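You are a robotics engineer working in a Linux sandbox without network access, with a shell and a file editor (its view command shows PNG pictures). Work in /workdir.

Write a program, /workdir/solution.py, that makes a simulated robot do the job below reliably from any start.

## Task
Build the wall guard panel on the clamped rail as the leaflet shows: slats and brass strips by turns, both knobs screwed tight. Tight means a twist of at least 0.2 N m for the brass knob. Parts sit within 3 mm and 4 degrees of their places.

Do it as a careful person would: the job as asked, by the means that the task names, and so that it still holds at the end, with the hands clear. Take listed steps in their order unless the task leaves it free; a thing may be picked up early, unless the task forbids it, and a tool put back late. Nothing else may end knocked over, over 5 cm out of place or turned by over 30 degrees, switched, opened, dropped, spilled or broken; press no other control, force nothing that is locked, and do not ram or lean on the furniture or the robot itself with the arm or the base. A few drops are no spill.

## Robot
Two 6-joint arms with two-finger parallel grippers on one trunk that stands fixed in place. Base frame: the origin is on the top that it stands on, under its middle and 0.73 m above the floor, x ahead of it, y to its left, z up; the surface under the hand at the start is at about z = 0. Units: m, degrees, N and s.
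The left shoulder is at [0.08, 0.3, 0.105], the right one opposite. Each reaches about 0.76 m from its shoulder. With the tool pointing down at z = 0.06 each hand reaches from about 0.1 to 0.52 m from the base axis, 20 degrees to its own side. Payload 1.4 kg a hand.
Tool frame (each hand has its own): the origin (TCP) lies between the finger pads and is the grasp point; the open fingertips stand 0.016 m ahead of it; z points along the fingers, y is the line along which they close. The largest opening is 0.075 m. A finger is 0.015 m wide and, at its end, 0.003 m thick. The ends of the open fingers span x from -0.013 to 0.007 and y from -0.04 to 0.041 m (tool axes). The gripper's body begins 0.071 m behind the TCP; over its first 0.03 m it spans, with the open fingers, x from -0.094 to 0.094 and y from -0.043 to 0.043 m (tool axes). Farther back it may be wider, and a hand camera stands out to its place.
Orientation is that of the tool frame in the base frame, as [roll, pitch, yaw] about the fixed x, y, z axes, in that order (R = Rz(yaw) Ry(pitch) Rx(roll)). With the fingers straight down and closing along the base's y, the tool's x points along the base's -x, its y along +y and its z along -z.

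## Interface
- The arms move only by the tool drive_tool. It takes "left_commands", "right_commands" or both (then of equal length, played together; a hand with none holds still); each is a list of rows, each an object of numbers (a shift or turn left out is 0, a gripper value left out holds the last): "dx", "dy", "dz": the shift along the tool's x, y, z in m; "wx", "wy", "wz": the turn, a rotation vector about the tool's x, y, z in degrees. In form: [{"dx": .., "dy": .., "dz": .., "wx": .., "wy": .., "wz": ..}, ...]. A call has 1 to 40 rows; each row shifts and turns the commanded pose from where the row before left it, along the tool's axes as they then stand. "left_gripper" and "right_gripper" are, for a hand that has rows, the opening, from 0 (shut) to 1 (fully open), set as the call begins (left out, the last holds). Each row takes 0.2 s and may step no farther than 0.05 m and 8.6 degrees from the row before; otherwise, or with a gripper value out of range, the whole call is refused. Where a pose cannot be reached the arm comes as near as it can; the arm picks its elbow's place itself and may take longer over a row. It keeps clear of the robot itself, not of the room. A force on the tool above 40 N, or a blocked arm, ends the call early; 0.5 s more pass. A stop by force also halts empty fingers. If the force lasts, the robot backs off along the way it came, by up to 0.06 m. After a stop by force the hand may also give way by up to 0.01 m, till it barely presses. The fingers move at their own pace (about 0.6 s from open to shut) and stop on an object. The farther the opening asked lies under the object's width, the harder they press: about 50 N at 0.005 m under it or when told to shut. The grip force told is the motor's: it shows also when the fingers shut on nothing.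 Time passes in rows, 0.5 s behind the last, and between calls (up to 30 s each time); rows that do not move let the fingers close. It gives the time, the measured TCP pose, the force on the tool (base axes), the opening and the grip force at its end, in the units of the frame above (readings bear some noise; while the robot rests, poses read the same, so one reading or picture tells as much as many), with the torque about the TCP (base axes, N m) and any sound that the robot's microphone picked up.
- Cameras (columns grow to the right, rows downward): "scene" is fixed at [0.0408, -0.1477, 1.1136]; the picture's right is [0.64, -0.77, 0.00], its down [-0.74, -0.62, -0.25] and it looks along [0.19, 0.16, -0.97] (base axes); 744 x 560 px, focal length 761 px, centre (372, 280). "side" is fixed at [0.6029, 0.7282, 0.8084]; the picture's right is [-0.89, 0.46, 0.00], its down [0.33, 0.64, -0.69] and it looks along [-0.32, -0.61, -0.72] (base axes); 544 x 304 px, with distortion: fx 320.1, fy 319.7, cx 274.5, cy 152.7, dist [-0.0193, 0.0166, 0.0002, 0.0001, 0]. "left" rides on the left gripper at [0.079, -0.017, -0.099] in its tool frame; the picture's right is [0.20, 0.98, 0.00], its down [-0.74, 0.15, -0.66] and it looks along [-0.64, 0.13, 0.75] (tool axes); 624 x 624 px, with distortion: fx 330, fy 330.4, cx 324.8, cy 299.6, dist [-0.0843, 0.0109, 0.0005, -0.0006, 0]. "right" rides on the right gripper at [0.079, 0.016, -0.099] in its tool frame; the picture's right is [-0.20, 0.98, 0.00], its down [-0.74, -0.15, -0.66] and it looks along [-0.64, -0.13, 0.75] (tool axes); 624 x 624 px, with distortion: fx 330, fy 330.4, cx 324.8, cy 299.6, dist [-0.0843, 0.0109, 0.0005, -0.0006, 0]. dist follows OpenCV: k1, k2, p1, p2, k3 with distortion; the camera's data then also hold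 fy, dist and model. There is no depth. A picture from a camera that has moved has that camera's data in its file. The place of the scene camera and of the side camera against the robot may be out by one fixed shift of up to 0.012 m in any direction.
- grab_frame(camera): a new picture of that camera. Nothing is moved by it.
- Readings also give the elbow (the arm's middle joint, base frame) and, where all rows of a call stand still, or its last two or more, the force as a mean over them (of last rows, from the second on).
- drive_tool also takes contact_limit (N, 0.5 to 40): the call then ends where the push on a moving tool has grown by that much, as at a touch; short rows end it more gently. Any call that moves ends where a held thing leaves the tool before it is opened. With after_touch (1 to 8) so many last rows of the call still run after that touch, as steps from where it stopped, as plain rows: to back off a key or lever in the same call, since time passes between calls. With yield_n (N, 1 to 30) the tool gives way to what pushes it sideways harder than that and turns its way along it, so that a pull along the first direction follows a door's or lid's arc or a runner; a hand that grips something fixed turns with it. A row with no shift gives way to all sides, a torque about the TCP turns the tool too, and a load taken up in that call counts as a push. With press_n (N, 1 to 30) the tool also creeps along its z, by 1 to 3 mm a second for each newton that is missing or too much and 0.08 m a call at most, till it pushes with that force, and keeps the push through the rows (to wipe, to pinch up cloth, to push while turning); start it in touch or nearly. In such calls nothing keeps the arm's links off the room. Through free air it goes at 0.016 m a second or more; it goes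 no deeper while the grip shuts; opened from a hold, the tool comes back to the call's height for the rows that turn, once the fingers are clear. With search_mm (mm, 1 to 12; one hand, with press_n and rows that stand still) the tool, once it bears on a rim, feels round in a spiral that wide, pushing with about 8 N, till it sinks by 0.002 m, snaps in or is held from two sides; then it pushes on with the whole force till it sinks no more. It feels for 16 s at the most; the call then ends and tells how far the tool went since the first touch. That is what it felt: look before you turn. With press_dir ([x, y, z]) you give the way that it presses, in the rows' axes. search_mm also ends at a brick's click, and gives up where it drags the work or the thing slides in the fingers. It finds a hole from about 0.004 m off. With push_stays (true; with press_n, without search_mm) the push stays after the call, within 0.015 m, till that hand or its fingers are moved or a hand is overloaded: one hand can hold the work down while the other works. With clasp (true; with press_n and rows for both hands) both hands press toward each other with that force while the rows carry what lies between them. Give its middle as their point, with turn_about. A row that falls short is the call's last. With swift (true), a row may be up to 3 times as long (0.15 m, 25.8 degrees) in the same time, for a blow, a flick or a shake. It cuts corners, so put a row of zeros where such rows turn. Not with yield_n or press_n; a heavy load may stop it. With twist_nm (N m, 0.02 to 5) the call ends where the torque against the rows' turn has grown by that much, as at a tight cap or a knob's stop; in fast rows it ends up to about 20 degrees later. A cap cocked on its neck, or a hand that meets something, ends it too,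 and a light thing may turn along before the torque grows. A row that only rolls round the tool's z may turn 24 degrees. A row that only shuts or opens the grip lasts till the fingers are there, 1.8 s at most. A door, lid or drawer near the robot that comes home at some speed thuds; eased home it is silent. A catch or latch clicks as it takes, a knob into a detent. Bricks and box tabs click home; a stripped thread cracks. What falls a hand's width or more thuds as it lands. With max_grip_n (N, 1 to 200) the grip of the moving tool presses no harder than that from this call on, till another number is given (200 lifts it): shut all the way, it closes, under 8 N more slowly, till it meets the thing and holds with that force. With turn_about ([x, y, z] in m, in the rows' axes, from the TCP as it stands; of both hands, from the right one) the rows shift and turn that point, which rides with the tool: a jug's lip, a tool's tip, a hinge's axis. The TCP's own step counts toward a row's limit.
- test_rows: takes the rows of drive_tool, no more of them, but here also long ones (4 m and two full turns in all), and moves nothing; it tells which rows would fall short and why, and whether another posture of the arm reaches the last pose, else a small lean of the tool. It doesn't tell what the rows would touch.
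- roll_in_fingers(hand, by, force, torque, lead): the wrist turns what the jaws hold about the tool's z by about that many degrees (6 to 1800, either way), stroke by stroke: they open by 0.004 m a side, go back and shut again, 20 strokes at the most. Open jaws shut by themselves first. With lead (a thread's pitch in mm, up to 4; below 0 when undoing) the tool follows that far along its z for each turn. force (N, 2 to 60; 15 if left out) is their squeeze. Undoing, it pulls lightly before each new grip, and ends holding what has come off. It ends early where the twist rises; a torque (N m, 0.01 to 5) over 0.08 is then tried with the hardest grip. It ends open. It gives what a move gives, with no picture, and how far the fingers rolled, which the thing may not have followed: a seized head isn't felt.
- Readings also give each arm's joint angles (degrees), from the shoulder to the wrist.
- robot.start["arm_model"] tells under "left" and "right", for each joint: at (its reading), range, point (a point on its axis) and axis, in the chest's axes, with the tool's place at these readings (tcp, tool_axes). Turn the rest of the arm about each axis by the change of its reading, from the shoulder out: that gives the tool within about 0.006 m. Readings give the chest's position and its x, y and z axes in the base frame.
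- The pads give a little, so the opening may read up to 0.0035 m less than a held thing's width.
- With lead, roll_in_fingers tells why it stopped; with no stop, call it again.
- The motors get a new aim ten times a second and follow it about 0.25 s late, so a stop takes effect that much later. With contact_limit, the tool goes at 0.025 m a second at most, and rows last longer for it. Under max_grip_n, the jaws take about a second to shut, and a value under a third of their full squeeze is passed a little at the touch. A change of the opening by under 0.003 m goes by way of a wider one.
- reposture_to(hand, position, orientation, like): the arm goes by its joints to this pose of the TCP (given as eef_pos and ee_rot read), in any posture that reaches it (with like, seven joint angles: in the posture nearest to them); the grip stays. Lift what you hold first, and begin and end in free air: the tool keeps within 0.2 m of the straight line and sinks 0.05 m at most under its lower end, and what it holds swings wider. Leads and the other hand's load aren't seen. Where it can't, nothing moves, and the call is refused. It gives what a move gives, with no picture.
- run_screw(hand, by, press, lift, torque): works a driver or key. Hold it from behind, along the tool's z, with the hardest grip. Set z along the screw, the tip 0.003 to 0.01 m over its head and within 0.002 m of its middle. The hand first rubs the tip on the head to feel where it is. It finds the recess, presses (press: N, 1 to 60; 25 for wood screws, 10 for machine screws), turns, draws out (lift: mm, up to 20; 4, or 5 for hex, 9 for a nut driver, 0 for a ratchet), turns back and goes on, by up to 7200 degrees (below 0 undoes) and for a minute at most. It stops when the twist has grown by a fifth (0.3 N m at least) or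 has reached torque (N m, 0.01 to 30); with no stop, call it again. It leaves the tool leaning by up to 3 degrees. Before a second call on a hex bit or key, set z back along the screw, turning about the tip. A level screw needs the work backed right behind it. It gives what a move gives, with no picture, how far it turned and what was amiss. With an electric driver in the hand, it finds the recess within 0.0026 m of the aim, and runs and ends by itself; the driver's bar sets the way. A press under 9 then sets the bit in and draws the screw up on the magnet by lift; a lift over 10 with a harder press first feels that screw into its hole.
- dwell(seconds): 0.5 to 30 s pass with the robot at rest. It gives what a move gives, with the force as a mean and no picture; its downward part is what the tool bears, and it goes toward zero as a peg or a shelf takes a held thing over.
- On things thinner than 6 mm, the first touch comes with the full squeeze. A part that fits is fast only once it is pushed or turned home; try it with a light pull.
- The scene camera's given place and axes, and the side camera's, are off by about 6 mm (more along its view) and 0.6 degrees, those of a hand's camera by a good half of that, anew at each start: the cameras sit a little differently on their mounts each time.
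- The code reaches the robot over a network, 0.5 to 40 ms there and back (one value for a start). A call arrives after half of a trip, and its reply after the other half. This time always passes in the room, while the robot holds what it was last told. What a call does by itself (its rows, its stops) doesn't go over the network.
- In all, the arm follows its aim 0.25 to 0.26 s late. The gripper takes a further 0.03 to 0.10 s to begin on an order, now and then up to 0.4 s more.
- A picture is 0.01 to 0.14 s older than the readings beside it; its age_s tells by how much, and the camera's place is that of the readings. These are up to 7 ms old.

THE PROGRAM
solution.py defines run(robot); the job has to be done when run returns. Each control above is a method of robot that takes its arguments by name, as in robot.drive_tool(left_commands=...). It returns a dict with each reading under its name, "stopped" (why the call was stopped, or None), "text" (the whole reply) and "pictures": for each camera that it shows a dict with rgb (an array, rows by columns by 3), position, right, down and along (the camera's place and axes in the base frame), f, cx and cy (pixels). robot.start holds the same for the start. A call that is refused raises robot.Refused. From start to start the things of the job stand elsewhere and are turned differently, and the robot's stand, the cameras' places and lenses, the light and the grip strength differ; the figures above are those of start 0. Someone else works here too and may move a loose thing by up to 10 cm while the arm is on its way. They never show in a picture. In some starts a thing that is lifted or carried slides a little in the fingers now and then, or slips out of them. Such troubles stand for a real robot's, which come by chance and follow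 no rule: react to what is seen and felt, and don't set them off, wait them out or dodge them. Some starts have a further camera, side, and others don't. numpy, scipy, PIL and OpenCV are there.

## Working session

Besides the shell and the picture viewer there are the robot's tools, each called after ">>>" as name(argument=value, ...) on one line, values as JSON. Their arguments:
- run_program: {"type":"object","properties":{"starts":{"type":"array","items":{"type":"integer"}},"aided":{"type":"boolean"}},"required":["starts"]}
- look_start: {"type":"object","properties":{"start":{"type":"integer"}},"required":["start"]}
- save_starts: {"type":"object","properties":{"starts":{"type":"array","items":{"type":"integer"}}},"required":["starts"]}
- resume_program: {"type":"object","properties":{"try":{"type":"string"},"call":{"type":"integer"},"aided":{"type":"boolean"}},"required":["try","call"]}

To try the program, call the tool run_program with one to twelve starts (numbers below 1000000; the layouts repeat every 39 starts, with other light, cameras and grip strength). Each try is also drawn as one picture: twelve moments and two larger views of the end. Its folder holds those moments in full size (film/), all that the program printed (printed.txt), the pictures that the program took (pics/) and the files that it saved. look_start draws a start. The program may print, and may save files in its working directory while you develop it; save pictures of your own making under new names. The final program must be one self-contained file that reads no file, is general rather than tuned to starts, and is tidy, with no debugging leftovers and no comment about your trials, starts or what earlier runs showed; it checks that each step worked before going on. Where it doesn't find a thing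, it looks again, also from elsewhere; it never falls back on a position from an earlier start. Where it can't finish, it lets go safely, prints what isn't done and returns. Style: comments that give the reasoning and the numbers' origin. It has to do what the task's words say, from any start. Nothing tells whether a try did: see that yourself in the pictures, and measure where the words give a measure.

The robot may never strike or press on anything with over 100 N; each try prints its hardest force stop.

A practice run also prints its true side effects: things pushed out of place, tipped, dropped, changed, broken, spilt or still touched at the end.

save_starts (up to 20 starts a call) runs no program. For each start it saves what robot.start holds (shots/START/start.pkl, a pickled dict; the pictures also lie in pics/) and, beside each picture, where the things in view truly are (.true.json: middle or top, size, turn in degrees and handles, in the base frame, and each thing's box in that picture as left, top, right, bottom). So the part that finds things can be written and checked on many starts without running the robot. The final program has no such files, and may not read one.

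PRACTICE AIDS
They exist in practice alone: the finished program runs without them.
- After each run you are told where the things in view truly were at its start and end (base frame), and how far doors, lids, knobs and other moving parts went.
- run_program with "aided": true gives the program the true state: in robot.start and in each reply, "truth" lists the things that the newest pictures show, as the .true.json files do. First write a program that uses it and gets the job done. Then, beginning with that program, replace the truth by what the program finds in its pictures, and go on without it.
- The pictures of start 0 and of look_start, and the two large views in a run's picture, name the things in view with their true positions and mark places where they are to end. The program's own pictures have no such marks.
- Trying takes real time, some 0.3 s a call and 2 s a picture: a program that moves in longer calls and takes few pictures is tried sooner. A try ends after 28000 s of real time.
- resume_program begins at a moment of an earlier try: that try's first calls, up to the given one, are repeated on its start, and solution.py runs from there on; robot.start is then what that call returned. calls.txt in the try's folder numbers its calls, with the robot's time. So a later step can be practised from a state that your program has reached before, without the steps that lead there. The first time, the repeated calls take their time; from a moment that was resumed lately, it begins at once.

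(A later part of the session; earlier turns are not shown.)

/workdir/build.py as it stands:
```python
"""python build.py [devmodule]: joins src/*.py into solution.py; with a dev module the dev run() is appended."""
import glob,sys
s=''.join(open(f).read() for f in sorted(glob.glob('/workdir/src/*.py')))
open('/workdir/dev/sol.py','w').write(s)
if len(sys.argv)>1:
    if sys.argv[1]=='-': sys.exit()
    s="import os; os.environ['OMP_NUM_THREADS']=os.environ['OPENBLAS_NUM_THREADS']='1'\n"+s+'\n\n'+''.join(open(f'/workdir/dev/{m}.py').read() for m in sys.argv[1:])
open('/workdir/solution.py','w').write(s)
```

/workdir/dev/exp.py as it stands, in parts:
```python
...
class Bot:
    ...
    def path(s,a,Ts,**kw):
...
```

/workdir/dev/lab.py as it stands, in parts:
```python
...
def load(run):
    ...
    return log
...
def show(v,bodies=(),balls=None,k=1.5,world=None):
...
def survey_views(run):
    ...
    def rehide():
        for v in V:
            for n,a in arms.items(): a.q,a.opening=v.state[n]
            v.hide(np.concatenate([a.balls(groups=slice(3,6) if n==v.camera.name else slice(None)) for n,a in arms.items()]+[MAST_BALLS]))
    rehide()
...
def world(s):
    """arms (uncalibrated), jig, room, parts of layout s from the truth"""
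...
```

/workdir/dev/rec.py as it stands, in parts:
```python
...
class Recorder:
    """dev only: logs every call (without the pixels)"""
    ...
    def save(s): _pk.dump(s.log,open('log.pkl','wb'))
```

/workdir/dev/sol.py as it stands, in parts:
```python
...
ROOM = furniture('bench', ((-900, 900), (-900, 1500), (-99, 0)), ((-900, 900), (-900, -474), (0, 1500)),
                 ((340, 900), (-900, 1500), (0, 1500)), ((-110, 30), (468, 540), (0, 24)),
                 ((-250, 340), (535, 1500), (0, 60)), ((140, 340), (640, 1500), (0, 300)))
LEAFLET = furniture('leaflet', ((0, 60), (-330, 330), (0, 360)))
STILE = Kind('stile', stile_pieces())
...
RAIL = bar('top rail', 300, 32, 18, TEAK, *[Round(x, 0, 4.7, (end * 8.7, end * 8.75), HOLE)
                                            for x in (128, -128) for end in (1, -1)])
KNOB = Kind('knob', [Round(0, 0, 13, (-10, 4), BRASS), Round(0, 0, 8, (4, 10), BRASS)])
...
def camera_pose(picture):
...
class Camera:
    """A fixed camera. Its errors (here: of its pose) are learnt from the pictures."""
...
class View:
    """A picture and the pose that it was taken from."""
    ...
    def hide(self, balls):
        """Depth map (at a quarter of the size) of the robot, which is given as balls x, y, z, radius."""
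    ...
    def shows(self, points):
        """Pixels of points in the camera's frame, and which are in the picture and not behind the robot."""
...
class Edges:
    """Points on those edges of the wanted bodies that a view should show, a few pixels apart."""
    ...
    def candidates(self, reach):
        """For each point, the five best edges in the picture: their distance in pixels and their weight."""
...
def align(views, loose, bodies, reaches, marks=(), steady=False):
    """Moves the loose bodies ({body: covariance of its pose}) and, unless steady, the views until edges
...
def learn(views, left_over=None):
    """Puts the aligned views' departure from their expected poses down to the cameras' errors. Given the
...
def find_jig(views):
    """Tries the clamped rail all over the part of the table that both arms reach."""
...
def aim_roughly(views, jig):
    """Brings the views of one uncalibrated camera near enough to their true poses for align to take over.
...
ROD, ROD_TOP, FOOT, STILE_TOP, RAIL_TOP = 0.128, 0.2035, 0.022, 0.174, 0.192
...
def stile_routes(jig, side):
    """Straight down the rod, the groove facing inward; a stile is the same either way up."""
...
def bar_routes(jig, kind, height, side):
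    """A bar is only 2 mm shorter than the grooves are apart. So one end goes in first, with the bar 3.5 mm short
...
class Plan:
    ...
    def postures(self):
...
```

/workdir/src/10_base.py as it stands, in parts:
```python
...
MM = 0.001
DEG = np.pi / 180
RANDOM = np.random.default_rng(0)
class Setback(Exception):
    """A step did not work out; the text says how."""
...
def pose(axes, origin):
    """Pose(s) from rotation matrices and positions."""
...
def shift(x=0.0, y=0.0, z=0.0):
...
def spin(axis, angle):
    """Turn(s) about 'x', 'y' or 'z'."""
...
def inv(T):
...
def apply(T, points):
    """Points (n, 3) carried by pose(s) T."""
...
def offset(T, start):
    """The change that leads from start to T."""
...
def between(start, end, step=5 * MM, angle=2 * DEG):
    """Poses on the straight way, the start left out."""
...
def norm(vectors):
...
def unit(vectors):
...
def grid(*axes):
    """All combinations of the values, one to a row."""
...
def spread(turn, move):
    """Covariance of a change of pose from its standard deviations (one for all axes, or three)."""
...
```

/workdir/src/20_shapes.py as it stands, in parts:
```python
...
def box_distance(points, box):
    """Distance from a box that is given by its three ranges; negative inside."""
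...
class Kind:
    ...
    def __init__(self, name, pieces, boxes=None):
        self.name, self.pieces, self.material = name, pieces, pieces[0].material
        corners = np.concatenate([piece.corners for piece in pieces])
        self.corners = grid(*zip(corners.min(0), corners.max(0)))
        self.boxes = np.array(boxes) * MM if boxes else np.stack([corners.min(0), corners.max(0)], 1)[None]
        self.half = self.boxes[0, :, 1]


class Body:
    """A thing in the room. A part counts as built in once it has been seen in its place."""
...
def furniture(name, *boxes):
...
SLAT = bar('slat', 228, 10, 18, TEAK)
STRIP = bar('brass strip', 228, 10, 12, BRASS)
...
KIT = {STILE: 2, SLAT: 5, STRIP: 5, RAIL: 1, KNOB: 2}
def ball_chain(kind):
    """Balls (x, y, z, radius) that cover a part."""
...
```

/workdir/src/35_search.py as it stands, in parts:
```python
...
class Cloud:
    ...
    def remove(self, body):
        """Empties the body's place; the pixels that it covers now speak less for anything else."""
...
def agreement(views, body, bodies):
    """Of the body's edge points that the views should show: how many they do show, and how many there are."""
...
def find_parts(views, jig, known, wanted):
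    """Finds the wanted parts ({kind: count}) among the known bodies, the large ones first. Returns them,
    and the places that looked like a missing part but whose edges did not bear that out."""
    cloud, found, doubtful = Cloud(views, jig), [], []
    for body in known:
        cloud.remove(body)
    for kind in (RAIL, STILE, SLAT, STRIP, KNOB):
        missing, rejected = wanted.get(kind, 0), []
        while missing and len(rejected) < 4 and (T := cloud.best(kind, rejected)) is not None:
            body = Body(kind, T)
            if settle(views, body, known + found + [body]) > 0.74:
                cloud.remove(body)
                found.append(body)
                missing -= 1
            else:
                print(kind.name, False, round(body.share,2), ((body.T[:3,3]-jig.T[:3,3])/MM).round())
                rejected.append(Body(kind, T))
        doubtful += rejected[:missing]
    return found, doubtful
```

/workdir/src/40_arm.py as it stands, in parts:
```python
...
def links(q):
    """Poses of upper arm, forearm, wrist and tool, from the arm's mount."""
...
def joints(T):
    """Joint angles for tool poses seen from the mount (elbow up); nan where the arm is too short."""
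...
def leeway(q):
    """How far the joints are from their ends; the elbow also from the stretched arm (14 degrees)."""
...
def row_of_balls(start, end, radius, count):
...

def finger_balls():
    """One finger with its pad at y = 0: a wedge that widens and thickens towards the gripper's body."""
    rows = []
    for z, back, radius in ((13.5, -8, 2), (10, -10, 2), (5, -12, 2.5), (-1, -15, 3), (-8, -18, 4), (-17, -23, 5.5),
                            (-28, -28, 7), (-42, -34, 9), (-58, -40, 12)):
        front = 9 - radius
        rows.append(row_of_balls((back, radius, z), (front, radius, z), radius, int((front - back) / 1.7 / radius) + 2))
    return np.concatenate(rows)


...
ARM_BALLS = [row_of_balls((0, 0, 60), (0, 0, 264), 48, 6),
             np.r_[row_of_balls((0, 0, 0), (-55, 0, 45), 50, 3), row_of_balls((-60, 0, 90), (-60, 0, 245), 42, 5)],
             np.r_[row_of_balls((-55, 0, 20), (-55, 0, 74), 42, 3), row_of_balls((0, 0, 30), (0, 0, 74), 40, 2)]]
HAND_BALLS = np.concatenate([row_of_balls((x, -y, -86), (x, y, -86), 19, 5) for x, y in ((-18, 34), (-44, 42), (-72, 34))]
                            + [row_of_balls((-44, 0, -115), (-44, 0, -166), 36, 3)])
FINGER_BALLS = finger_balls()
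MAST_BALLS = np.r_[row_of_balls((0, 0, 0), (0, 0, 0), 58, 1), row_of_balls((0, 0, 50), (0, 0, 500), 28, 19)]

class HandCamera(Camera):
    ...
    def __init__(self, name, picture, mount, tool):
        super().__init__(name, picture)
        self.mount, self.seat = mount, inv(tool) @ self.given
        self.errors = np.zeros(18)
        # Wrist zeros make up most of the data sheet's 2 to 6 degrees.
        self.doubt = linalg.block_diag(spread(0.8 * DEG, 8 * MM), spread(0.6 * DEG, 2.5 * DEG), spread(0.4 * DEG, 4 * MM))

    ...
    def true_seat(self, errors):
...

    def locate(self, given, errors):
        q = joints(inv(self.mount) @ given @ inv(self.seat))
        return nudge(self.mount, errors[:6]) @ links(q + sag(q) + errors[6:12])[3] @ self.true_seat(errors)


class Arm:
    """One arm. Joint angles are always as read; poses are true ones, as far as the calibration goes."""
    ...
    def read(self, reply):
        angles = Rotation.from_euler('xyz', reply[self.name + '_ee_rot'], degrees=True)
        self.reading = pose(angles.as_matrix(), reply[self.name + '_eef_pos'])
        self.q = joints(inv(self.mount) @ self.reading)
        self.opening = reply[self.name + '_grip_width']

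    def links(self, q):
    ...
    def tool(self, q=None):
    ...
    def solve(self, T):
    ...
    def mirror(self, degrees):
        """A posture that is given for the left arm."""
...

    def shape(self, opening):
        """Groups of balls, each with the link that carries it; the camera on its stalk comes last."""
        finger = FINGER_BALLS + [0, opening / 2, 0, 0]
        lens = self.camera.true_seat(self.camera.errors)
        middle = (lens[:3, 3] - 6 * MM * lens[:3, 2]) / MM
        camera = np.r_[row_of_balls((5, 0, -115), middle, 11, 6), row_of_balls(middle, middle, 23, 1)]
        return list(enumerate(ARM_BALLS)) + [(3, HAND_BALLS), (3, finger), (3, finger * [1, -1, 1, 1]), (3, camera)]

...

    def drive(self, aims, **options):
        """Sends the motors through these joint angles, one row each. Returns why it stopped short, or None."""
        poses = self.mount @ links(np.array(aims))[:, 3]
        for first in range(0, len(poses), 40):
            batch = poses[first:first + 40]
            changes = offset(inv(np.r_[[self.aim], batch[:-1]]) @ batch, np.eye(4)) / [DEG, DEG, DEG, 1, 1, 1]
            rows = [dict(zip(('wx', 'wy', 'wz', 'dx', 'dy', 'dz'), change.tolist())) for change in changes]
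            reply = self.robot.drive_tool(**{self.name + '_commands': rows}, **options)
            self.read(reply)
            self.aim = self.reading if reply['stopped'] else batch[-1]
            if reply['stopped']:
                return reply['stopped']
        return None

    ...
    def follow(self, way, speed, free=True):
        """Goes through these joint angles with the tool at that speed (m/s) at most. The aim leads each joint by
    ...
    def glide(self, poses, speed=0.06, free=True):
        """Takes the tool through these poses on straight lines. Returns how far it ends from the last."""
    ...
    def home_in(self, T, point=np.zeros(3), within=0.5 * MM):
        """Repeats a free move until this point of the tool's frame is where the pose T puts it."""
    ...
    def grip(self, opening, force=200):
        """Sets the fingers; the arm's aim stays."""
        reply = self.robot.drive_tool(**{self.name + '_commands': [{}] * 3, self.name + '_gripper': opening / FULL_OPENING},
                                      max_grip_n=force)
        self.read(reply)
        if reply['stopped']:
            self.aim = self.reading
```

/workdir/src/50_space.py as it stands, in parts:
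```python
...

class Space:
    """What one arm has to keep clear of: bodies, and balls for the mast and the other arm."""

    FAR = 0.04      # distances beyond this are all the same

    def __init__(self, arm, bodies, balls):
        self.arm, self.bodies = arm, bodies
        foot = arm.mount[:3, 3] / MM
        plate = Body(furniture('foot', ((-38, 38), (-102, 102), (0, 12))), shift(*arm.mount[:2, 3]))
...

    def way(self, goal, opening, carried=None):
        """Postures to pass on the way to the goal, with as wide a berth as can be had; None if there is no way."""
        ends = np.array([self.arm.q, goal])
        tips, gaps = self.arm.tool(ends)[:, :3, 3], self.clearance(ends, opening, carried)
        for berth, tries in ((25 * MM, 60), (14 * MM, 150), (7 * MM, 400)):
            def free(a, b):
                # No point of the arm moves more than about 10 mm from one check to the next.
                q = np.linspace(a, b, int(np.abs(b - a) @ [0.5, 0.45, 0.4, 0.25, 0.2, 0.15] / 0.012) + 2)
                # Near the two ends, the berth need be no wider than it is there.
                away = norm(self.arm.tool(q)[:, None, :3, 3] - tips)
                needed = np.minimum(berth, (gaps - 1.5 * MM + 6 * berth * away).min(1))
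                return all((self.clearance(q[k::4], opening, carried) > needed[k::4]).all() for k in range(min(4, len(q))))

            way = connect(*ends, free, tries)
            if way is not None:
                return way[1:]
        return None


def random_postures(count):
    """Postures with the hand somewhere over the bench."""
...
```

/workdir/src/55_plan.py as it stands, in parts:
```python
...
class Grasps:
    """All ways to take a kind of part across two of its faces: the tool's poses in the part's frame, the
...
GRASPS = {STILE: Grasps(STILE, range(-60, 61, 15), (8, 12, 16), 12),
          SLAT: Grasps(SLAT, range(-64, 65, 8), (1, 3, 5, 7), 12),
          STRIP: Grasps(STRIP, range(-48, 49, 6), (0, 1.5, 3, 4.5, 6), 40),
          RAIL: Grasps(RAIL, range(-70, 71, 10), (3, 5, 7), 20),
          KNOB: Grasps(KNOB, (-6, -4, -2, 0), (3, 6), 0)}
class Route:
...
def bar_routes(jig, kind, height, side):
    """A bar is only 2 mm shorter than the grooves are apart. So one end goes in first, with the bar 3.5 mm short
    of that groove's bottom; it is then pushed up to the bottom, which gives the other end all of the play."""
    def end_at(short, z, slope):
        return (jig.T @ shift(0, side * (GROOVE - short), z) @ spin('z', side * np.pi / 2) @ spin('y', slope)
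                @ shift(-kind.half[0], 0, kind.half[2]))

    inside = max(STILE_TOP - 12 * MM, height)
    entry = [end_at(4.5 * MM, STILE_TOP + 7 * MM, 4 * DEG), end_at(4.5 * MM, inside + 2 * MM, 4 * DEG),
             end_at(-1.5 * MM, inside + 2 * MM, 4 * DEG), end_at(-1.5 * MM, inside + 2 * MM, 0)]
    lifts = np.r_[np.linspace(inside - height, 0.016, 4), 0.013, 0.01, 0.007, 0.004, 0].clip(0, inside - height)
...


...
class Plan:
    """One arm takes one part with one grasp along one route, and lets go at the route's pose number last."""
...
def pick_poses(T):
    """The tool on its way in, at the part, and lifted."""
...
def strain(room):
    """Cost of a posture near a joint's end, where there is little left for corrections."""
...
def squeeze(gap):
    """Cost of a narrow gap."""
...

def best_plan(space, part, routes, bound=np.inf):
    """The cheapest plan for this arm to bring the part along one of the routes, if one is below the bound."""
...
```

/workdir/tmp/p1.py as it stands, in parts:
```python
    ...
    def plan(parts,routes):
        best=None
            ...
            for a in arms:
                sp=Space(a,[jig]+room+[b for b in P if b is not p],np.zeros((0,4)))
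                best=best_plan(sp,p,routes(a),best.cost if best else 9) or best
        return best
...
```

View /workdir/tmp/a.png

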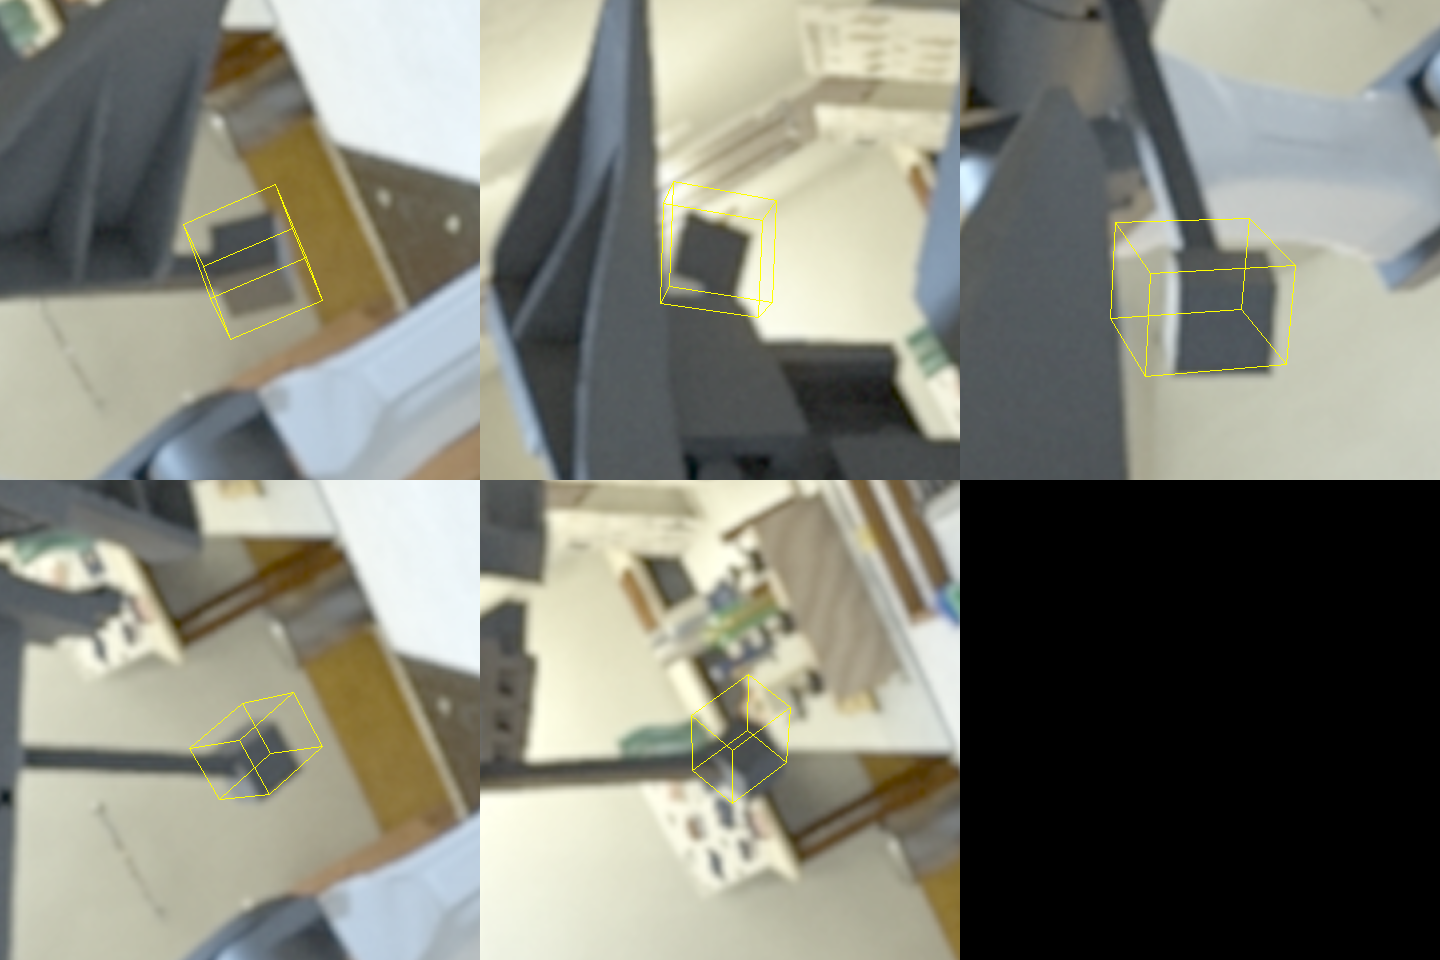

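```bash
cd /workdir && python - <<'E'
s=open('src/40_arm.py').read()
a=s.index("    def shape(self, opening)"); b=s.index("    def drive(self, aims")
s=s[:a]+'''    def hand(self, T, opening):
        """Balls that cover the gripper at the tool's pose(s): both fingers, its body, and the camera on its stalk."""
        lens = self.camera.true_seat(self.camera.errors)
        middle = (lens[:3, 3] - 11 * MM * lens[:3, 2]) / MM
        balls = np.r_[FINGER_BALLS, FINGER_BALLS * [1, -1, 1, 1], HAND_BALLS,
                      row_of_balls((-5, 0, -120), middle, 7, 9), row_of_balls(middle, middle, 15, 1)]
        apart = np.repeat([0.5, -0.5, 0], [len(FINGER_BALLS), len(FINGER_BALLS), len(HAND_BALLS) + 10])
        balls = carry(T, balls)
        balls[..., :3] += (np.asarray(opening)[..., None] * T[..., :3, 1])[..., None, :] * apart[:, None]
        return balls

    def balls(self, q=None, opening=None):
        """Balls that cover the whole arm, from the shoulder out."""
        frames = self.links(self.q if q is None else q)
        return np.concatenate([carry(frames[..., k, :, :], balls) for k, balls in enumerate(ARM_BALLS)]
                              + [self.hand(frames[..., 3, :, :], self.opening if opening is None else opening)], -2)

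'''+s[b:]
s=s.replace('''def finger_balls():''','''def carry(T, balls):
    centres = apply(T, balls[:, :3])
    return np.concatenate([centres, np.broadcast_to(balls[:, 3:], centres.shape[:-1] + (1,))], -1)


def finger_balls():''')
open('src/40_arm.py','w').write(s)

s=open('src/50_space.py').read()
a=s.index("class Space"); b=s.index("    def way(self")
s=s[:a]+'''FAR = 0.03      # gaps wider than this are all the same
ARM_COUNT, FINGER_COUNT = sum(map(len, ARM_BALLS)), 2 * len(FINGER_BALLS)


def gaps_around(balls, bodies, others=()):
    """How far each of the balls is from the nearest of the bodies and of the other balls."""
    flat = balls.reshape(-1, 4)
    gaps = np.full(len(flat), FAR)
    low, high = ((flat[:, :3] + side * (flat[:, 3:] + FAR)).T.copy() for side in (-1, 1))
    lowest, highest = low.min(1, initial=9), high.max(1, initial=-9)

    def near(corners):
        start, end = corners.min(0), corners.max(0)
        if (start > highest).any() or (end < lowest).any():
            return ()
        i = np.nonzero((low[2] < end[2]) & (low[1] < end[1]) & (high[1] > start[1]))[0]
        return i[(low[0, i] < end[0]) & (high[0, i] > start[0]) & (high[2, i] > start[2])]

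    for body in bodies:
        for box, corners in zip(body.kind.boxes, apply(body.T, body.kind.box_corners)):
            if len(i := near(corners)):
                local = (flat[i, :3] - body.T[:3, 3]) @ body.T[:3, :3]
                gaps[i] = np.minimum(gaps[i], box_distance(local, box) - flat[i, 3])
    for first in range(0, len(others), 19):
        some = others[first:first + 19]
        if len(i := near(np.r_[some[:, :3] - some[:, 3:], some[:, :3] + some[:, 3:]])):
            gaps[i] = np.minimum(gaps[i], (cdist(flat[i, :3], some[:, :3]) - some[:, 3]).min(1) - flat[i, 3])
    return gaps.reshape(balls.shape[:-1])


class Space:
    """What one arm has to keep clear of: these bodies and balls, and the robot's own fixed parts."""

    def __init__(self, arm, bodies, balls=np.zeros((0, 4))):
        self.arm, self.bodies, self.balls = arm, bodies + FEET, np.r_[MAST_BALLS, balls]

    def clearance(self, q, opening, carried=np.zeros((0, 4))):
        """The least gap around the arm and the balls that it carries (in the tool's frame), in each posture.
        The fingers may come closer to things than the rest, whose shape is known less well."""
        balls = self.arm.balls(q, opening)
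        balls[..., :ARM_COUNT, 3] += 3 * MM
        balls[..., ARM_COUNT + FINGER_COUNT:, 3] += 3 * MM
        balls = np.concatenate([balls, carry(self.arm.tool(q), carried)], -2)
        hand, upper = balls[..., ARM_COUNT::2, :], balls[..., :len(ARM_BALLS[0]):2, :]
        own = norm(hand[..., None, :3] - upper[..., None, :, :3]) - hand[..., 3:] - upper[..., None, :, 3]
        return np.min([gaps_around(balls, self.bodies, self.balls).min(-1), own.min((-1, -2)),
                       gaps_around(hand, [], COLUMN_BALLS).min(-1)], 0)

'''+s[b:]
s=s.replace("def way(self, goal, opening, carried=None):","def way(self, goal, opening, carried=np.zeros((0, 4))):")
s=s.replace("return all((self.clearance(q[k::4], opening, carried) > needed[k::4]).all() for k in range(min(4, len(q))))","return all((self.clearance(q[some], opening, carried) > needed[some]).all()\n                           for some in (slice(len(q) % 6 // 2, None, 6), slice(None)))")
open('src/50_space.py','w').write(s)

s=open('src/40_arm.py').read()
s=s.replace("MAST_BALLS = ","COLUMN_BALLS = np.concatenate([row_of_balls((60, y, 30), (60, y, 105), 55, 3) for y in (300, -300)])\nFEET = [Body(furniture('foot', ((-38, 38), (-102, 102), (0, 12))), shift(0.06, y)) for y in (0.3, -0.3)]\nMAST_BALLS = ")
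open('src/40_arm.py','w').write(s)
s=open('src/20_shapes.py').read()
s=s.replace("        self.half = self.boxes[0, :, 1]\n","        self.box_corners = np.array([grid(*box) for box in self.boxes])\n        self.half = self.boxes[0, :, 1]\n")
open('src/20_shapes.py','w').write(s)

s=open('src/55_plan.py').read()
a=s.index("def best_plan")
s=s[:a]+'''def best_plan(space, part, routes, bound):
    """The cheapest plan for this arm to bring the part along one of the routes, if one is below the bound."""
    arm, grasps, best = space.arm, GRASPS[part.kind], None
    usable = np.nonzero((grasps.costs < bound) & ((part.T @ grasps.poses)[:, 2, 2] < 0.1))[0]
    usable = usable[leeway(arm.solve(part.T @ grasps.poses[usable])) > 0]
    picks = arm.solve(pick_poses(part.T @ grasps.poses[usable]))
    taking = grasps.costs[usable] + strain(leeway(picks).min(1))
    loose = [body for body in space.bodies if body.kind in KIT and not body.built]
    options = []
    for number, route in enumerate(routes):
        if gaps_around(carry(route.poses, ball_chain(part.kind)), loose).min() > 0:
            some = np.nonzero((taking < bound) & (leeway(arm.solve(route.poses[0] @ grasps.poses[usable])) > 0))[0]
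            tools = route.poses @ grasps.poses[usable[some], None]
            costs = taking[some] + strain(leeway(arm.solve(tools)).min(1))
            # The camera is what most often is in the way, and is quickly checked.
            camera = carry(tools[:, :len(route.poses) - route.slack + 1], arm.hand(np.eye(4), 0)[-1:])
            costs[gaps_around(camera, space.bodies).min((1, 2)) < 3 * MM] = np.inf
            options += [(cost, k, number) for cost, k in zip(costs, some) if cost < bound]

    # Gaps take long to work out, so this goes from the cheapest on until the rest cannot win.
    options.sort()
    spares, picking = np.array([8, 4]) * MM, np.full((len(usable), 2), np.nan)
    for first in range(0, min(len(options), 3000), 50):
        costs, some, numbers = map(np.array, zip(*options[first:first + 50]))
        if costs[0] >= bound:
            break
        new = np.unique(some[np.isnan(picking[some, 0])])
        for j, spare in enumerate(spares):
            picking[new, j] = 0.7 * j + squeeze(space.clearance(picks[new], grasps.widths[usable[new], None] + 2 * spare).min(1))
        costs = costs + picking[some].min(1)
        costs, some, numbers = (a[costs < bound] for a in (costs, some, numbers))
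        if not len(costs):
            continue
        poses, slack = np.array([routes[number].poses for number in numbers]), routes[0].slack
        gaps = space.clearance(arm.solve(poses @ grasps.poses[usable[some], None]), grasps.widths[usable[some], None] + 8 * MM)
        falls = poses[..., 2, 3] - poses[:, -1:, 2, 3]
        totals = (costs[:, None] + squeeze(np.minimum.accumulate(gaps, 1)) + 100 * falls)[:, -slack:]
        if totals.min() < bound:
            bound, (i, j) = totals.min(), np.unravel_index(totals.argmin(), totals.shape)
            index = usable[some[i]]
            best = Plan(bound, arm, part, index, grasps.widths[index] + 2 * spares[picking[some[i]].argmin()],
                        routes[numbers[i]], poses.shape[1] - slack + j)
    return best
'''
s=s.replace("SLAT: Grasps(SLAT, range(-64, 65, 8)","SLAT: Grasps(SLAT, range(-80, 81, 8)").replace("STRIP: Grasps(STRIP, range(-48, 49, 6)","STRIP: Grasps(STRIP, range(-65, 66, 5)")
s=s.replace("STILE_TOP + 7 * MM, 4 * DEG), end_at(4.5 * MM, inside + 2 * MM, 4 * DEG),\n             end_at(-1.5 * MM, inside + 2 * MM, 4 * DEG), end_at(-1.5 * MM, inside + 2 * MM, 0)]","STILE_TOP + 5 * MM, 3 * DEG), end_at(4.5 * MM, inside + 4 * MM, 3 * DEG),\n             end_at(-1.5 * MM, inside + 4 * MM, 3 * DEG), end_at(-1.5 * MM, inside + 4 * MM, 0)]")
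open('src/55_plan.py','w').write(s)
s=open('dev/lab.py').read()
s=s.replace("a.balls(groups=slice(3,6) if n==v.camera.name else slice(None))","a.balls()[slice(ARM_COUNT,-10) if n==v.camera.name else slice(None)]")
open('dev/lab.py','w').write(s)
E
sed -i 's/,np.zeros((0,4)))/)/; s/best.cost if best else 9/best.cost if best else 12/' tmp/p1.py
python build.py - && (timeout 550 python tmp/p1.py 25 3 4 > tmp/o1.txt 2>&1 & timeout 550 python tmp/p1.py 38 36 19 > tmp/o2.txt 2>&1; wait); cat tmp/o1.txt tmp/o2.txt; python -c "
import json,collections; f=json.load(open('/workdir/dev/fx.json')); print(collections.Counter(map(tuple,f.values())))"
```

```text
25 [0.425, 0.035] ST -- -- ST -- -- 
    -- -- -- -- -- -- l3.4(t36/36 u50 w10) -- l2.1(t42/42 u23 w10) -- 
    RAIL l3.1(t30/30 u1 w32) KN l3.1(t30/30 u1 w26) r3.1(t36/36 u1 w26) KN l3.1(t30/30 u1 w26) r3.2(t36/36 u1 w26) t20
3 [0.425, -0.015] ST -- l0.9(t24/78 u1 w36) ST l1.3(t78/78 u28 w28) -- 
    -- -- -- r6.8(t24/90 u12 w12 fall13) -- -- l3.2(t36/36 u50 w10) -- l2.8(t36/36 u18 w10) -- 
    RAIL l3.4(t42/42 u21 w32) KN l3.2(t36/36 u1 w26) r3.1(t30/30 u1 w26) KN -- -- t14
4 [0.425, -0.015] ST -- r1.7(t78/78 u29 w36) ST -- l1.3(t14/72 u1 w28) 
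    r3.8(t42/42 u62 w10 fall4) -- l4.9(t42/42 u62 w10) -- -- r7.0(t36/36 u52 w10 fall10) l2.7(t36/36 u47 w10 fall4) r3.7(t36/36 u27 w10) l2.0(t36/36 u15 w10) r2.7(t36/36 u6 w10) 
    RAIL l3.4(t42/42 u21 w32) KN l3.5(t36/36 u1 w26) r3.3(t30/30 u1 w26) KN l3.5(t36/36 u1 w26) r3.3(t30/30 u1 w26) t16
38 [0.425, -0.015] ST -- r0.9(t60/60 u2 w36) ST -- r1.4(t48/48 u27 w36) 
    l4.0(t48/48 u70 w10 fall4) -- -- -- -- -- l3.2(t36/36 u50 w10) r7.5(t36/36 u48 w10 fall4) l2.0(t36/36 u15 w10) r2.8(t36/36 u7 w10) 
    RAIL l3.4(t42/42 u21 w32) KN l3.5(t36/36 u1 w26) r3.3(t30/30 u1 w26) KN -- -- t18
36 [0.375, 0.035] ST l0.9(t60/60 u2 w36) r2.5(t48/48 u35 w28) ST -- l1.0(t60/60 u4 w28) 
    l3.1(t30/30 u50 w10 fall4) -- -- -- -- -- l2.7(t36/36 u47 w10 fall4) -- l2.5(t30/30 u17 w10) -- 
    RAIL r2.7(t36/36 u1 w32) KN l3.1(t30/30 u1 w26) r3.2(t30/30 u1 w26) KN l4.6(t48/48 u1 w26) l4.6(t48/48 u1 w26) t16
19 [0.325, -0.065] ST -- r2.0(t48/48 u52 w36) ST r0.9(t60/60 u4 w36) -- 
    -- r5.2(t24/24 u43 w10) -- r5.2(t24/24 u43 w10) l5.7(t24/24 u64 w10 fall16) r3.9(t18/18 u15 w10 fall4) l3.3(t36/36 u62 w10) r2.9(t18/18 u0 w10) l2.0(t36/36 u15 w10) r2.5(t24/24 u0 w10) 
    RAIL r2.6(t36/36 u1 w32) KN r3.1(t36/36 u1 w26) r2.9(t30/30 u1 w26) KN l2.9(t30/30 u1 w26) r2.8(t30/30 u1 w26) t16
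Counter({(0.425, -0.015): 17, (0.375, 0.035): 10, (0.425, 0.035): 5, (0.375, -0.015): 2, (0.325, 0.035): 2, (0.425, -0.065): 1, (0.325, -0.065): 1, (0.375, -0.165): 1, (0.425, -0.115): 1})
```

```bash
cd /workdir && cat > tmp/p2.py <<'E'
import sys; sys.path.insert(0,'/workdir/dev')
from lab import *
arms,jig,room,P=world(38); a=arms[1]
W=[jig]+room+[Body(STILE,stile_routes(jig,sd)[0].poses[-1]) for sd in(1,-1)]; sp=Space(a,W)
R=bar_routes(jig,STRIP,.04,-1)[0]; names=['upper']*6+['fore']*8+['wrist']*5+['fing']*FINGER_COUNT+['body']*15+['neck']*3+['stalk']*9+['cam']
for th in(24,30,36,42,48,54):
    o=[]
    for u in(20,30,40,50,60,70):
        # bar x points to the near side
        z=np.array([-np.sin(th*DEG),0,-np.cos(th*DEG)]); x=np.array([np.cos(th*DEG),0,-np.sin(th*DEG)])
        G=pose(np.stack([x,np.cross(z,x),z],1),[-u*MM,0,0])@shift(MM,0,.003-.016)
        q=a.solve(R.poses@G); b=a.balls(np.nan_to_num(q),.018); g=gaps_around(b,W); i=np.unravel_index(g.argmin(),g.shape)
        T=shift(.405,-.26,.012)@spin('z',np.pi)@G; pg=gaps_around(a.hand(T,.026),[jig]+room+[Body(STRIP,T@inv(G))][:0]).min()
        o.append(f"{np.argmin(leeway(q))}:{leeway(q).min()/DEG:3.0f} {g.min()/MM:3.0f}{names[i[1]]:5s}{i[0]:2d}")
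    print(th,' | '.join(o),'pick',round(pg/MM),(q[0]/DEG).round())
E
python tmp/p2.py
```

```text
24 0:-57 -11cam   7 | 0:-57  -5cam   6 | 0:-57   5cam   6 | 0:-57  14body 12 | 0:-57   4body 12 | 0:-57  -6body 12 pick -4 [nan nan nan nan nan nan]
30 0: -4 -11cam   6 | 0:-57 -10cam   7 | 0:-57  -2cam  12 | 0:-57   8cam  12 | 0:-57  16body 12 | 0:-57   6body 12 pick -4 [nan nan nan nan nan nan]
36 0: 10 -11cam   6 | 0:  8 -11cam   6 | 0:  6  -7cam  12 | 0:  4   2cam  12 | 0: -0  12cam  12 | 0:-57  17fing 12 pick -4 [nan nan nan nan nan nan]
42 0: 16 -11cam   6 | 0: 15 -11cam   6 | 0: 14 -10cam   6 | 0: 12  -2cam  12 | 0: 11   8cam  12 | 0:  9  16fing 12 pick -4 [ 36.  37.  42.  70. -35. -45.]
48 0: 21 -11cam   5 | 0: 20 -11cam   5 | 0: 19 -11cam   5 | 0: 18  -4cam  12 | 0: 17   6cam  12 | 0: 16  15cam  12 pick -4 [ 34.  30.  57.  58. -40. -43.]
54 0: 25 -25wrist12 | 0: 25 -19wrist12 | 0: 24 -11cam   2 | 0: 23  -7cam   2 | 0: 23   2cam   2 | 0: 22  10cam  12 pick -15 [ 32.  26.  68.  46. -45. -41.]
```

```bash
cd /workdir && cat > src/60_bench.py <<'E'


# ------------------------------------------------------------------------- looking and travelling

# Postures (degrees, for the left arm) that keep the whole arm above the tallest thing on the bench, even
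# with 9 degrees of error in the wrist. The survey turns every joint widely, as the calibration needs.
LIFTED, PARKED = (0, 18, 58, 80, 0, 0), (0, -45, 100, 80, 0, 0)
SURVEY = [(-21, -41, 101, 81, 11, -19), (-15, -45, 109, 80, 23, -79), (10, -30, 83, 78, 1, -105),
          (8, -18, 71, 79, -8, -95), (-4, 29, 58, 78, 51, -89), (-48, 10, 65, 81, 11, -94),
          (-43, -10, 89, 70, -39, -90), (-6, -14, 110, 14, 56, 110), (-47, -5, 84, 81, -22, 93),
          (-41, -11, 104, 82, -56, 107), (-24, -33, 115, 74, -52, 63)]


def sightlines(eyes, points):
    """What a look from each eye tells about each point: the inverse covariance of its position. Across
    the line of sight it is good to about 0.4 mm and a pixel, along it not at all."""
    lines = points - eyes[..., None, :]
    error = 0.4 * MM + norm(lines) / 330
    return (np.eye(3) - unit(lines)[..., None] * unit(lines)[..., None, :]) / error[..., None, None] ** 2


class Bench:
    """The robot and what it knows of the things before it."""

    def __init__(self, robot):
        self.robot = robot
        self.arms = [Arm(robot, name) for name in ('left', 'right')]
        self.fixed = [Camera(name, picture) for name, picture in robot.start['pictures'].items()
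                      if name not in ('left', 'right')]
        self.jig, self.furniture, self.parts = None, [], []

    def other(self, arm):
        return self.arms[arm is self.arms[0]]

    def visible(self):
        return [self.jig] + self.parts

    def obstacles(self, but=None):
        return [body for body in self.visible() + self.furniture if body is not but]

    def space(self, arm, but=None):
        other = self.other(arm)
        held = [] if other.load is None else [carry(other.tool() @ other.hold, ball_chain(other.load.kind))]
        return Space(arm, self.obstacles(but or arm.load), np.concatenate([other.balls()] + held))

    def picture(self, camera):
        picture = self.robot.grab_frame(camera=camera.name)['pictures'][camera.name]
        for arm in self.arms:
            if arm.camera is camera:
                arm.locate(camera_pose(picture) @ inv(camera.seat))
        view = View(camera, picture)
        view.postures = [(arm.q, arm.opening) for arm in self.arms]
        self.mask(view)
        return view

    def mask(self, view):
        view.hide(np.concatenate([MAST_BALLS] + [arm.balls(*posture)[SEEN_BY_ITSELF if arm.camera is view.camera else slice(None)]
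                                                 for arm, posture in zip(self.arms, view.postures)]))

    def calibrate(self):
        """Surveys the bench with both hands, and from those pictures finds the rail and the errors of arms
        and cameras. Returns the pictures."""
        for arm in self.arms:
            arm.follow([arm.mirror(LIFTED), arm.mirror(PARKED)], 0.2)
        views = [self.picture(camera) for camera in self.fixed]
        self.jig = jig = find_jig(views)
        for arm in self.arms:
            for posture in SURVEY:
                arm.follow([arm.mirror(posture)], 0.25)
                views.append(self.picture(arm.camera))
            arm.follow([arm.mirror(PARKED)], 0.25)
        for camera in self.fixed + [arm.camera for arm in self.arms]:
            aim_roughly([view for view in views if view.camera is camera], jig)
        for reaches in ((10, 6), (5, 3)):
            align(views, {jig: spread([1e-5, 1e-5, 3 * DEG], [0.02, 0.02, 1e-5])}, [jig], reaches)
            learn(views)
            for view in views:
                self.mask(view)
        self.furniture = [Body(ROOM, jig.T), Body(LEAFLET, jig.T @ shift(0.115) @ spin('y', 35 * DEG))]
        return views

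    def refine(self, views):
        """With the parts as further landmarks, the calibration gets its final form."""
        for reaches in ((5, 3), (3,)):
            left_over = align(views, {part: part.doubt(2 * MM, 2 * MM) for part in self.parts}, self.visible(), reaches, [self.jig])
            learn(views, left_over if len(reaches) == 1 else None)

    def travel(self, arm, goal):
        """Takes the arm, with its load, around all things to this posture."""
        carried = np.zeros((0, 4)) if arm.load is None else carry(arm.hold, ball_chain(arm.load.kind))
        way = self.space(arm).way(goal, arm.opening, carried)
        if way is None:
            raise Setback(f'the {arm.name} arm finds no free way')
        for posture in way:
            arm.follow([posture], 0.22 if arm.load is None else 0.15)
        if arm.load is not None:
            arm.load.T = arm.tool() @ arm.hold

    def vantages(self, arm, points, known, busy=np.zeros((0, 4)), screens=np.zeros((0, 4))):
        """Postures from which the arm's camera adds most to what is known (inverse covariances) of these points,
        the best first. The arm keeps off the busy balls; the screens are balls that hide things."""
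        view = arm.camera.blank_view(arm.hand(np.eye(4), arm.opening)[:-10])
        seat = arm.camera.true_seat(arm.camera.errors)
        q = random_postures(12000)
        q = np.r_[[arm.q], np.clip(arm.q + RANDOM.normal(0, 12 * DEG, (500, 6)), q.min(0), q.max(0)), q]
        eyes = arm.tool(q) @ seat
        seen = apply(inv(eyes), points)
        shown = view.shows(seen)[1] & (norm(seen) > 0.09) & (norm(seen[..., :2]) < 0.8 * seen[..., 2])
        useful = shown.any(1) & (eyes[:, 2, 3] > 0.08)
        q, eyes, shown = q[useful], eyes[useful, :3, 3], shown[useful]

        def worth():
            gain = np.linalg.slogdet(known + sightlines(eyes, points) * shown[..., None, None])[1] - np.linalg.slogdet(known)[1]
            return np.sqrt(np.maximum(gain, 0)).mean(1) * (1 - 0.03 * norm(q - arm.q))

        best = np.argsort(-worth())[:400]
        space = self.space(arm)
        best = best[Space(arm, space.bodies, np.r_[space.balls, busy]).clearance(q[best], arm.opening) > 0.02][:120]
        q, eyes, shown = q[best], eyes[best], shown[best]
        lines = eyes[:, None] - points
        steps = np.linspace(0.025, norm(lines), 25)[..., None]
        rays = np.concatenate([points + steps * unit(lines), np.full_like(steps, 2 * MM)], -1)
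        shown &= gaps_around(rays, self.obstacles(self.other(arm).load), screens).min(0) > 0
        return q[np.argsort(-worth())]

    def go_to_any(self, arm, postures):
        """Travels to the first of the postures that there is a way to."""
        for posture in postures[:4]:
            try:
                if np.abs(posture - arm.q).max() > 0.5 * DEG:
                    self.travel(arm, posture)
                return
            except Setback as setback:
                reason = setback
        raise Setback(f'the {arm.name} arm finds no place to look from') if not len(postures) else reason

    def measure(self, part, doubt, views, reaches=(12, 7, 4, 3)):
        """Aligns the part with these pictures. Returns the share of its edges that they show."""
        bodies = self.visible()
        align(views, {part: doubt}, bodies, reaches, [body for body in bodies if body is not part])
        shown, total = agreement(views, part, bodies)
        return shown / (total + 10)
E
cat > src/70_job.py <<'E'


# -------------------------------------------------------------------------------------- the job

class Job(Bench):
    """The steps of the work."""

    def loose(self, kind):
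        return [part for part in self.parts if part.kind is kind and not part.built]

    def plan(self, parts, routes, bound=12.0):
        """The best plan for any of the parts with either arm; routes(arm) gives the routes to choose from."""
        best = None
        for part in parts:
            for arm in self.arms:
                best = best_plan(Space(arm, self.obstacles(part)), part, routes(arm), best.cost if best else bound) or best
        return best

    def post_observer(self, plan):
        """Puts the idle arm where it is out of the way and sees the part as it goes in."""
        arm, route = plan.arm, plan.route
        points = apply(route.poses[0], route.marks)
        hover = arm.solve(route.poses[0] @ plan.grasp)
        eye = (arm.tool(hover) @ arm.camera.seat)[:3, 3]
        known = np.diag(np.array([4, 4, 1.5]) ** -2.0) / MM ** 2 + 0.1 * sightlines(eye, points)
        busy = np.concatenate([arm.balls(plan.postures(), plan.opening)[:, ::2].reshape(-1, 4),
                               carry(np.r_[route.poses, [plan.part.T]], ball_chain(plan.part.kind)).reshape(-1, 4)])
        observer = self.other(arm)
        self.go_to_any(observer, self.vantages(observer, points, known, busy, arm.balls(hover, plan.width)))

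    def take(self, plan):
        """Checks from just above that the part is still there, then takes and lifts it."""
        arm, part = plan.arm, plan.part
        arm.grip(plan.opening)
        self.travel(arm, plan.postures()[0])
        before = part.T
        views = [self.picture(arm.camera)]
        share = self.measure(part, spread([0.3 * DEG, 0.3 * DEG, 1.5 * DEG], [2 * MM, 2 * MM, 0.5 * MM]), views, (8, 5, 3))
        note('take', plan, share, offset(part.T, before), views)
        if share < 0.5:
            raise Setback(f'the {part.kind.name} is not where it was')
        learn(views)
        poses = pick_poses(part.T @ plan.grasp)
        arm.glide(poses[:2])
        arm.home_in(poses[2], within=MM)
        arm.grip(0)
        note('grip', arm)
        arm.load, arm.hold = part, inv(arm.tool()) @ part.T
        arm.glide(poses[3:])
        note('lift', arm)

    def measure_load(self, arm):
        """Finds how the part sits in the fingers, from the hand's own camera and the others."""
        views = [self.picture(camera) for camera in (arm.camera, self.other(arm).camera, self.fixed[0])]
        part, tool = arm.load, arm.tool()
        part.T = before = tool @ arm.hold
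        # Between the pads it can slide, and turn about the line of closing, far more than anything else.
        to_part = linalg.block_diag(tool[:3, :3], tool[:3, :3])
        to_part[3:, :3] = np.cross(tool[:3, :3].T, part.T[:3, 3] - tool[:3, 3]).T
        doubt = to_part @ spread(np.array([1, 4, 1]) * DEG, np.array([4, 1.5, 4]) * MM) @ to_part.T
        share = self.measure(part, doubt, views)
        note('load', arm, share, offset(part.T, before), views)
        if share < 0.5:
            raise Setback(f'the {part.kind.name} is not seen in the fingers')
        arm.hold = inv(tool) @ part.T

    def miss(self, arm, T, marks):
        """How far each mark of the held part is from where the pose T puts it."""
        return apply(arm.tool() @ arm.hold, marks) - apply(T, marks)

    def line_up(self, arm, T, marks, within):
        """Measures and corrects until the marks of the held part are where the pose T puts them."""
        for _ in range(4):
            self.measure_load(arm)
            miss = norm(self.miss(arm, T, marks)).max()
            arm.home_in(T @ inv(arm.hold), apply(arm.hold, marks)[0])
            note('lined', self.miss(arm, T, marks), miss)
            if miss < within:
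                return

    def let_go(self, arm, width):
        """Opens the fingers a little and draws the hand away, straight back or straight up."""
        part, tool = arm.load, arm.tool()
        arm.grip(width + 8 * MM)
        arm.load = None
        ends = [tool @ shift(z=-0.05), shift(z=max(0.04, 0.195 - tool[2, 3])) @ tool, shift(z=0.03) @ tool]
        ways = [arm.solve(between(tool, end)) for end in ends]
        gaps = [self.space(arm).clearance(way, arm.opening) if leeway(way).min() > 0 else -np.ones(1) for way in ways]
        arm.glide([ends[np.argmax([2 * gap.min() + gap[-1] for gap in gaps])]], 0.08)

    def put_in(self, plan):
        arm, part, route = plan.arm, plan.part, plan.route
        self.travel(arm, arm.solve(route.poses[0] @ inv(arm.hold)))
        self.line_up(arm, route.poses[0], route.marks, 2.5 * MM)
        entry = {STILE: 2, RAIL: 3}.get(part.kind, 4)
        for T in route.poses[1:entry]:
            note('entry', arm.glide([T @ inv(arm.hold)], 0.025, free=False), arm)
        self.measure_load(arm)
        note('in', self.miss(arm, route.poses[entry - 1], route.marks), 0)
        note('down', arm.glide(route.poses[entry:plan.last + 1] @ inv(arm.hold), 0.05, free=False), arm)
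        part.T = route.poses[-1]
        self.let_go(arm, plan.width)
        views = [self.picture(camera) for camera in (arm.camera, self.other(arm).camera)]
        share = self.measure(part, part.doubt(2 * MM, 2 * MM), views)
        note('seat', arm, share, offset(part.T, route.poses[-1]), views)
        part.built = route.builds

    def place(self, parts, routes):
        plan = self.plan(parts, routes)
        if plan is None:
            raise Setback('no plan')
        self.post_observer(plan)
        self.take(plan)
        self.put_in(plan)
        return plan
E
python - <<'E'
s=open('/workdir/src/40_arm.py').read()
s=s.replace('''        self.reading = pose(angles.as_matrix(), reply[self.name + '_eef_pos'])
        self.q = joints(inv(self.mount) @ self.reading)
        self.opening = reply[self.name + '_grip_width']
''','''        self.locate(pose(angles.as_matrix(), reply[self.name + '_eef_pos']))
        self.opening = reply[self.name + '_grip_width']
        self.reply = reply

    def locate(self, reading):
        self.reading, self.q = reading, joints(inv(self.mount) @ reading)
''')
s=s.replace('''        self.mount, self.seat = mount, inv(tool) @ self.given
''','''        self.mount, self.seat, self.sample = mount, inv(tool) @ self.given, picture
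''')
s=s.replace('''    def locate(self, given, errors):
        q = joints(inv(self.mount) @ given''','''    def blank_view(self, hand):
        """A view that only serves to tell what would be shown past these balls (in the tool's frame)."""
        view = View(self, self.sample)
        view.T = self.true_seat(self.errors)
        view.hide(hand)
        return view

    def locate(self, given, errors):
        q = joints(inv(self.mount) @ given''')
s=s.replace("[{}] * 3, self.name","[{'dx': 0.0}] * 2, self.name")
open('/workdir/src/40_arm.py','w').write(s)
s=open('/workdir/src/50_space.py').read()
s=s.replace("2 * len(FINGER_BALLS)\n","2 * len(FINGER_BALLS)\nSEEN_BY_ITSELF = slice(ARM_COUNT, -10)      # the balls of an arm that can show in its own camera\n")
open('/workdir/src/50_space.py','w').write(s)
s=open('/workdir/src/35_search.py').read()
s=s.replace("                print(kind.name, False, round(body.share,2), ((body.T[:3,3]-jig.T[:3,3])/MM).round())\n","")
open('/workdir/src/35_search.py','w').write(s)
E
cat > dev/note.py <<'E'
np.set_printoptions(precision=1,suppress=True,linewidth=220); cv2.setNumThreads(1)
JOB=None; _N=[0]
def _f(d): return np.r_[d[:3]/DEG,d[3:]/MM]
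def _describe(p):
    T=p.part.T@p.grasp; U=p.route.poses[p.last]@p.grasp; L=2 if p.part.kind is KNOB else p.part.kind.half.argmax(); c=apply(p.grasp,np.array([[-MM,0,.012]]))[0]
    return f"{p.part.kind.name} {((p.part.T[:3,3]-JOB.jig.T[:3,3])/MM).round()} {p.arm.name[0]}{p.cost:.1f}(t{np.arccos(-T[2,2])/DEG:.0f}/{np.arccos(-U[2,2])/DEG:.0f} u{abs(c[L])/MM:.0f} w{p.width/MM:.0f} fall{(p.route.poses[p.last]-p.route.poses[-1])[2,3]/MM:.0f})"
def note(tag,*a):
    o=[]; r=JOB.robot
    for x in a:
        if isinstance(x,Plan): o.append(_describe(x))
        elif isinstance(x,Arm): o.append(f"{x.name[0]} w{x.opening/MM:.1f} g{x.reply[x.name+'_grasp_force']:.0f} F{np.array(x.reply[x.name+'_wrist_force'])}")
        elif isinstance(x,list) and x and isinstance(x[0],View):
            ims=[]
            for v in x:
                im=(255*(v.rgb[...,::-1]/255.)**0.7).astype('u1').copy(); B=JOB.visible(); e=Edges(v,B,B); pl,w=e.candidates(3); ok=(w*np.exp(-.5*pl**2)).max(1,initial=0)>.1
                for p,k in zip(e.pixels.round().astype(int),ok): im[p[1],p[0]]=(0,255,0) if k else (255,0,255)
                ims.append(cv2.copyMakeBorder(im[:624,:800],0,624-min(624,len(im)),0,0,0)); o.append(f"{v.camera.name[0]}{norm(offset(v.T,v.expected)[3:])/MM:.1f}")
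            cv2.imwrite(f'n{r.n:04d}_{tag}.jpg',np.hstack(ims),[cv2.IMWRITE_JPEG_QUALITY,92])
        elif isinstance(x,np.ndarray): o.append(str(_f(x) if x.shape==(6,) else (x/MM).ravel()))
        elif isinstance(x,float): o.append(f'{x:.2f}' if abs(x)>.03 else f'{x/MM:.1f}mm')
        else: o.append(str(x))
    print(f'{r.n:4d} {r.now:4.0f}s {tag:5s}',' '.join(o),flush=True)
def snapshot(job):
    """dev only: the job's knowledge, so that resume_program can go on from this call"""
    K={k:k.name for k in KIT}
    S=dict(jig=job.jig.T,parts=[(p.kind.name,p.T,p.built) for p in job.parts],cams={c.name:(c.errors,c.doubt) for c in job.fixed+[a.camera for a in job.arms]},
        arms=[(a.aim,a.droop,a.drag,a.camera.seat) for a in job.arms],start=job.robot.start if 'pictures' in job.robot.start else None,leaflet=job.furniture[1].T)
    _pk.dump(S,open(f'snap{job.robot.n}.pkl','wb')); print('SNAP',job.robot.n)
E
cat > dev/x2.py <<'E'
def run(robot):
    global JOB
    robot=Recorder(robot); JOB=job=Job(robot)
    try:
        views=job.calibrate(); job.parts,_=find_parts(views,job.jig,[job.jig],KIT); job.refine(views)
        note('found',len(job.parts),_tm.process_time()); snapshot(job)
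        sides=[1,-1]
        while sides:
            p=job.place(job.loose(STILE),lambda a:[r for s in sides for r in stile_routes(job.jig,s)])
            sides.remove(np.sign((inv(job.jig.T)@p.part.T)[1,3])); snapshot(job)
        z=FOOT
        for k in [SLAT,STRIP]*2:
            job.place([b for b in job.loose(k) if abs(b.T[2,2])>.5],lambda a:bar_routes(job.jig,k,z,a.side)); z+=2*k.half[2]; snapshot(job)
    except Setback as e: print('SETBACK',e)
    finally: robot.save(); print(_tm.process_time())
E
python build.py rec note x2 && python -c "import solution"
```

```text
(no output)
```

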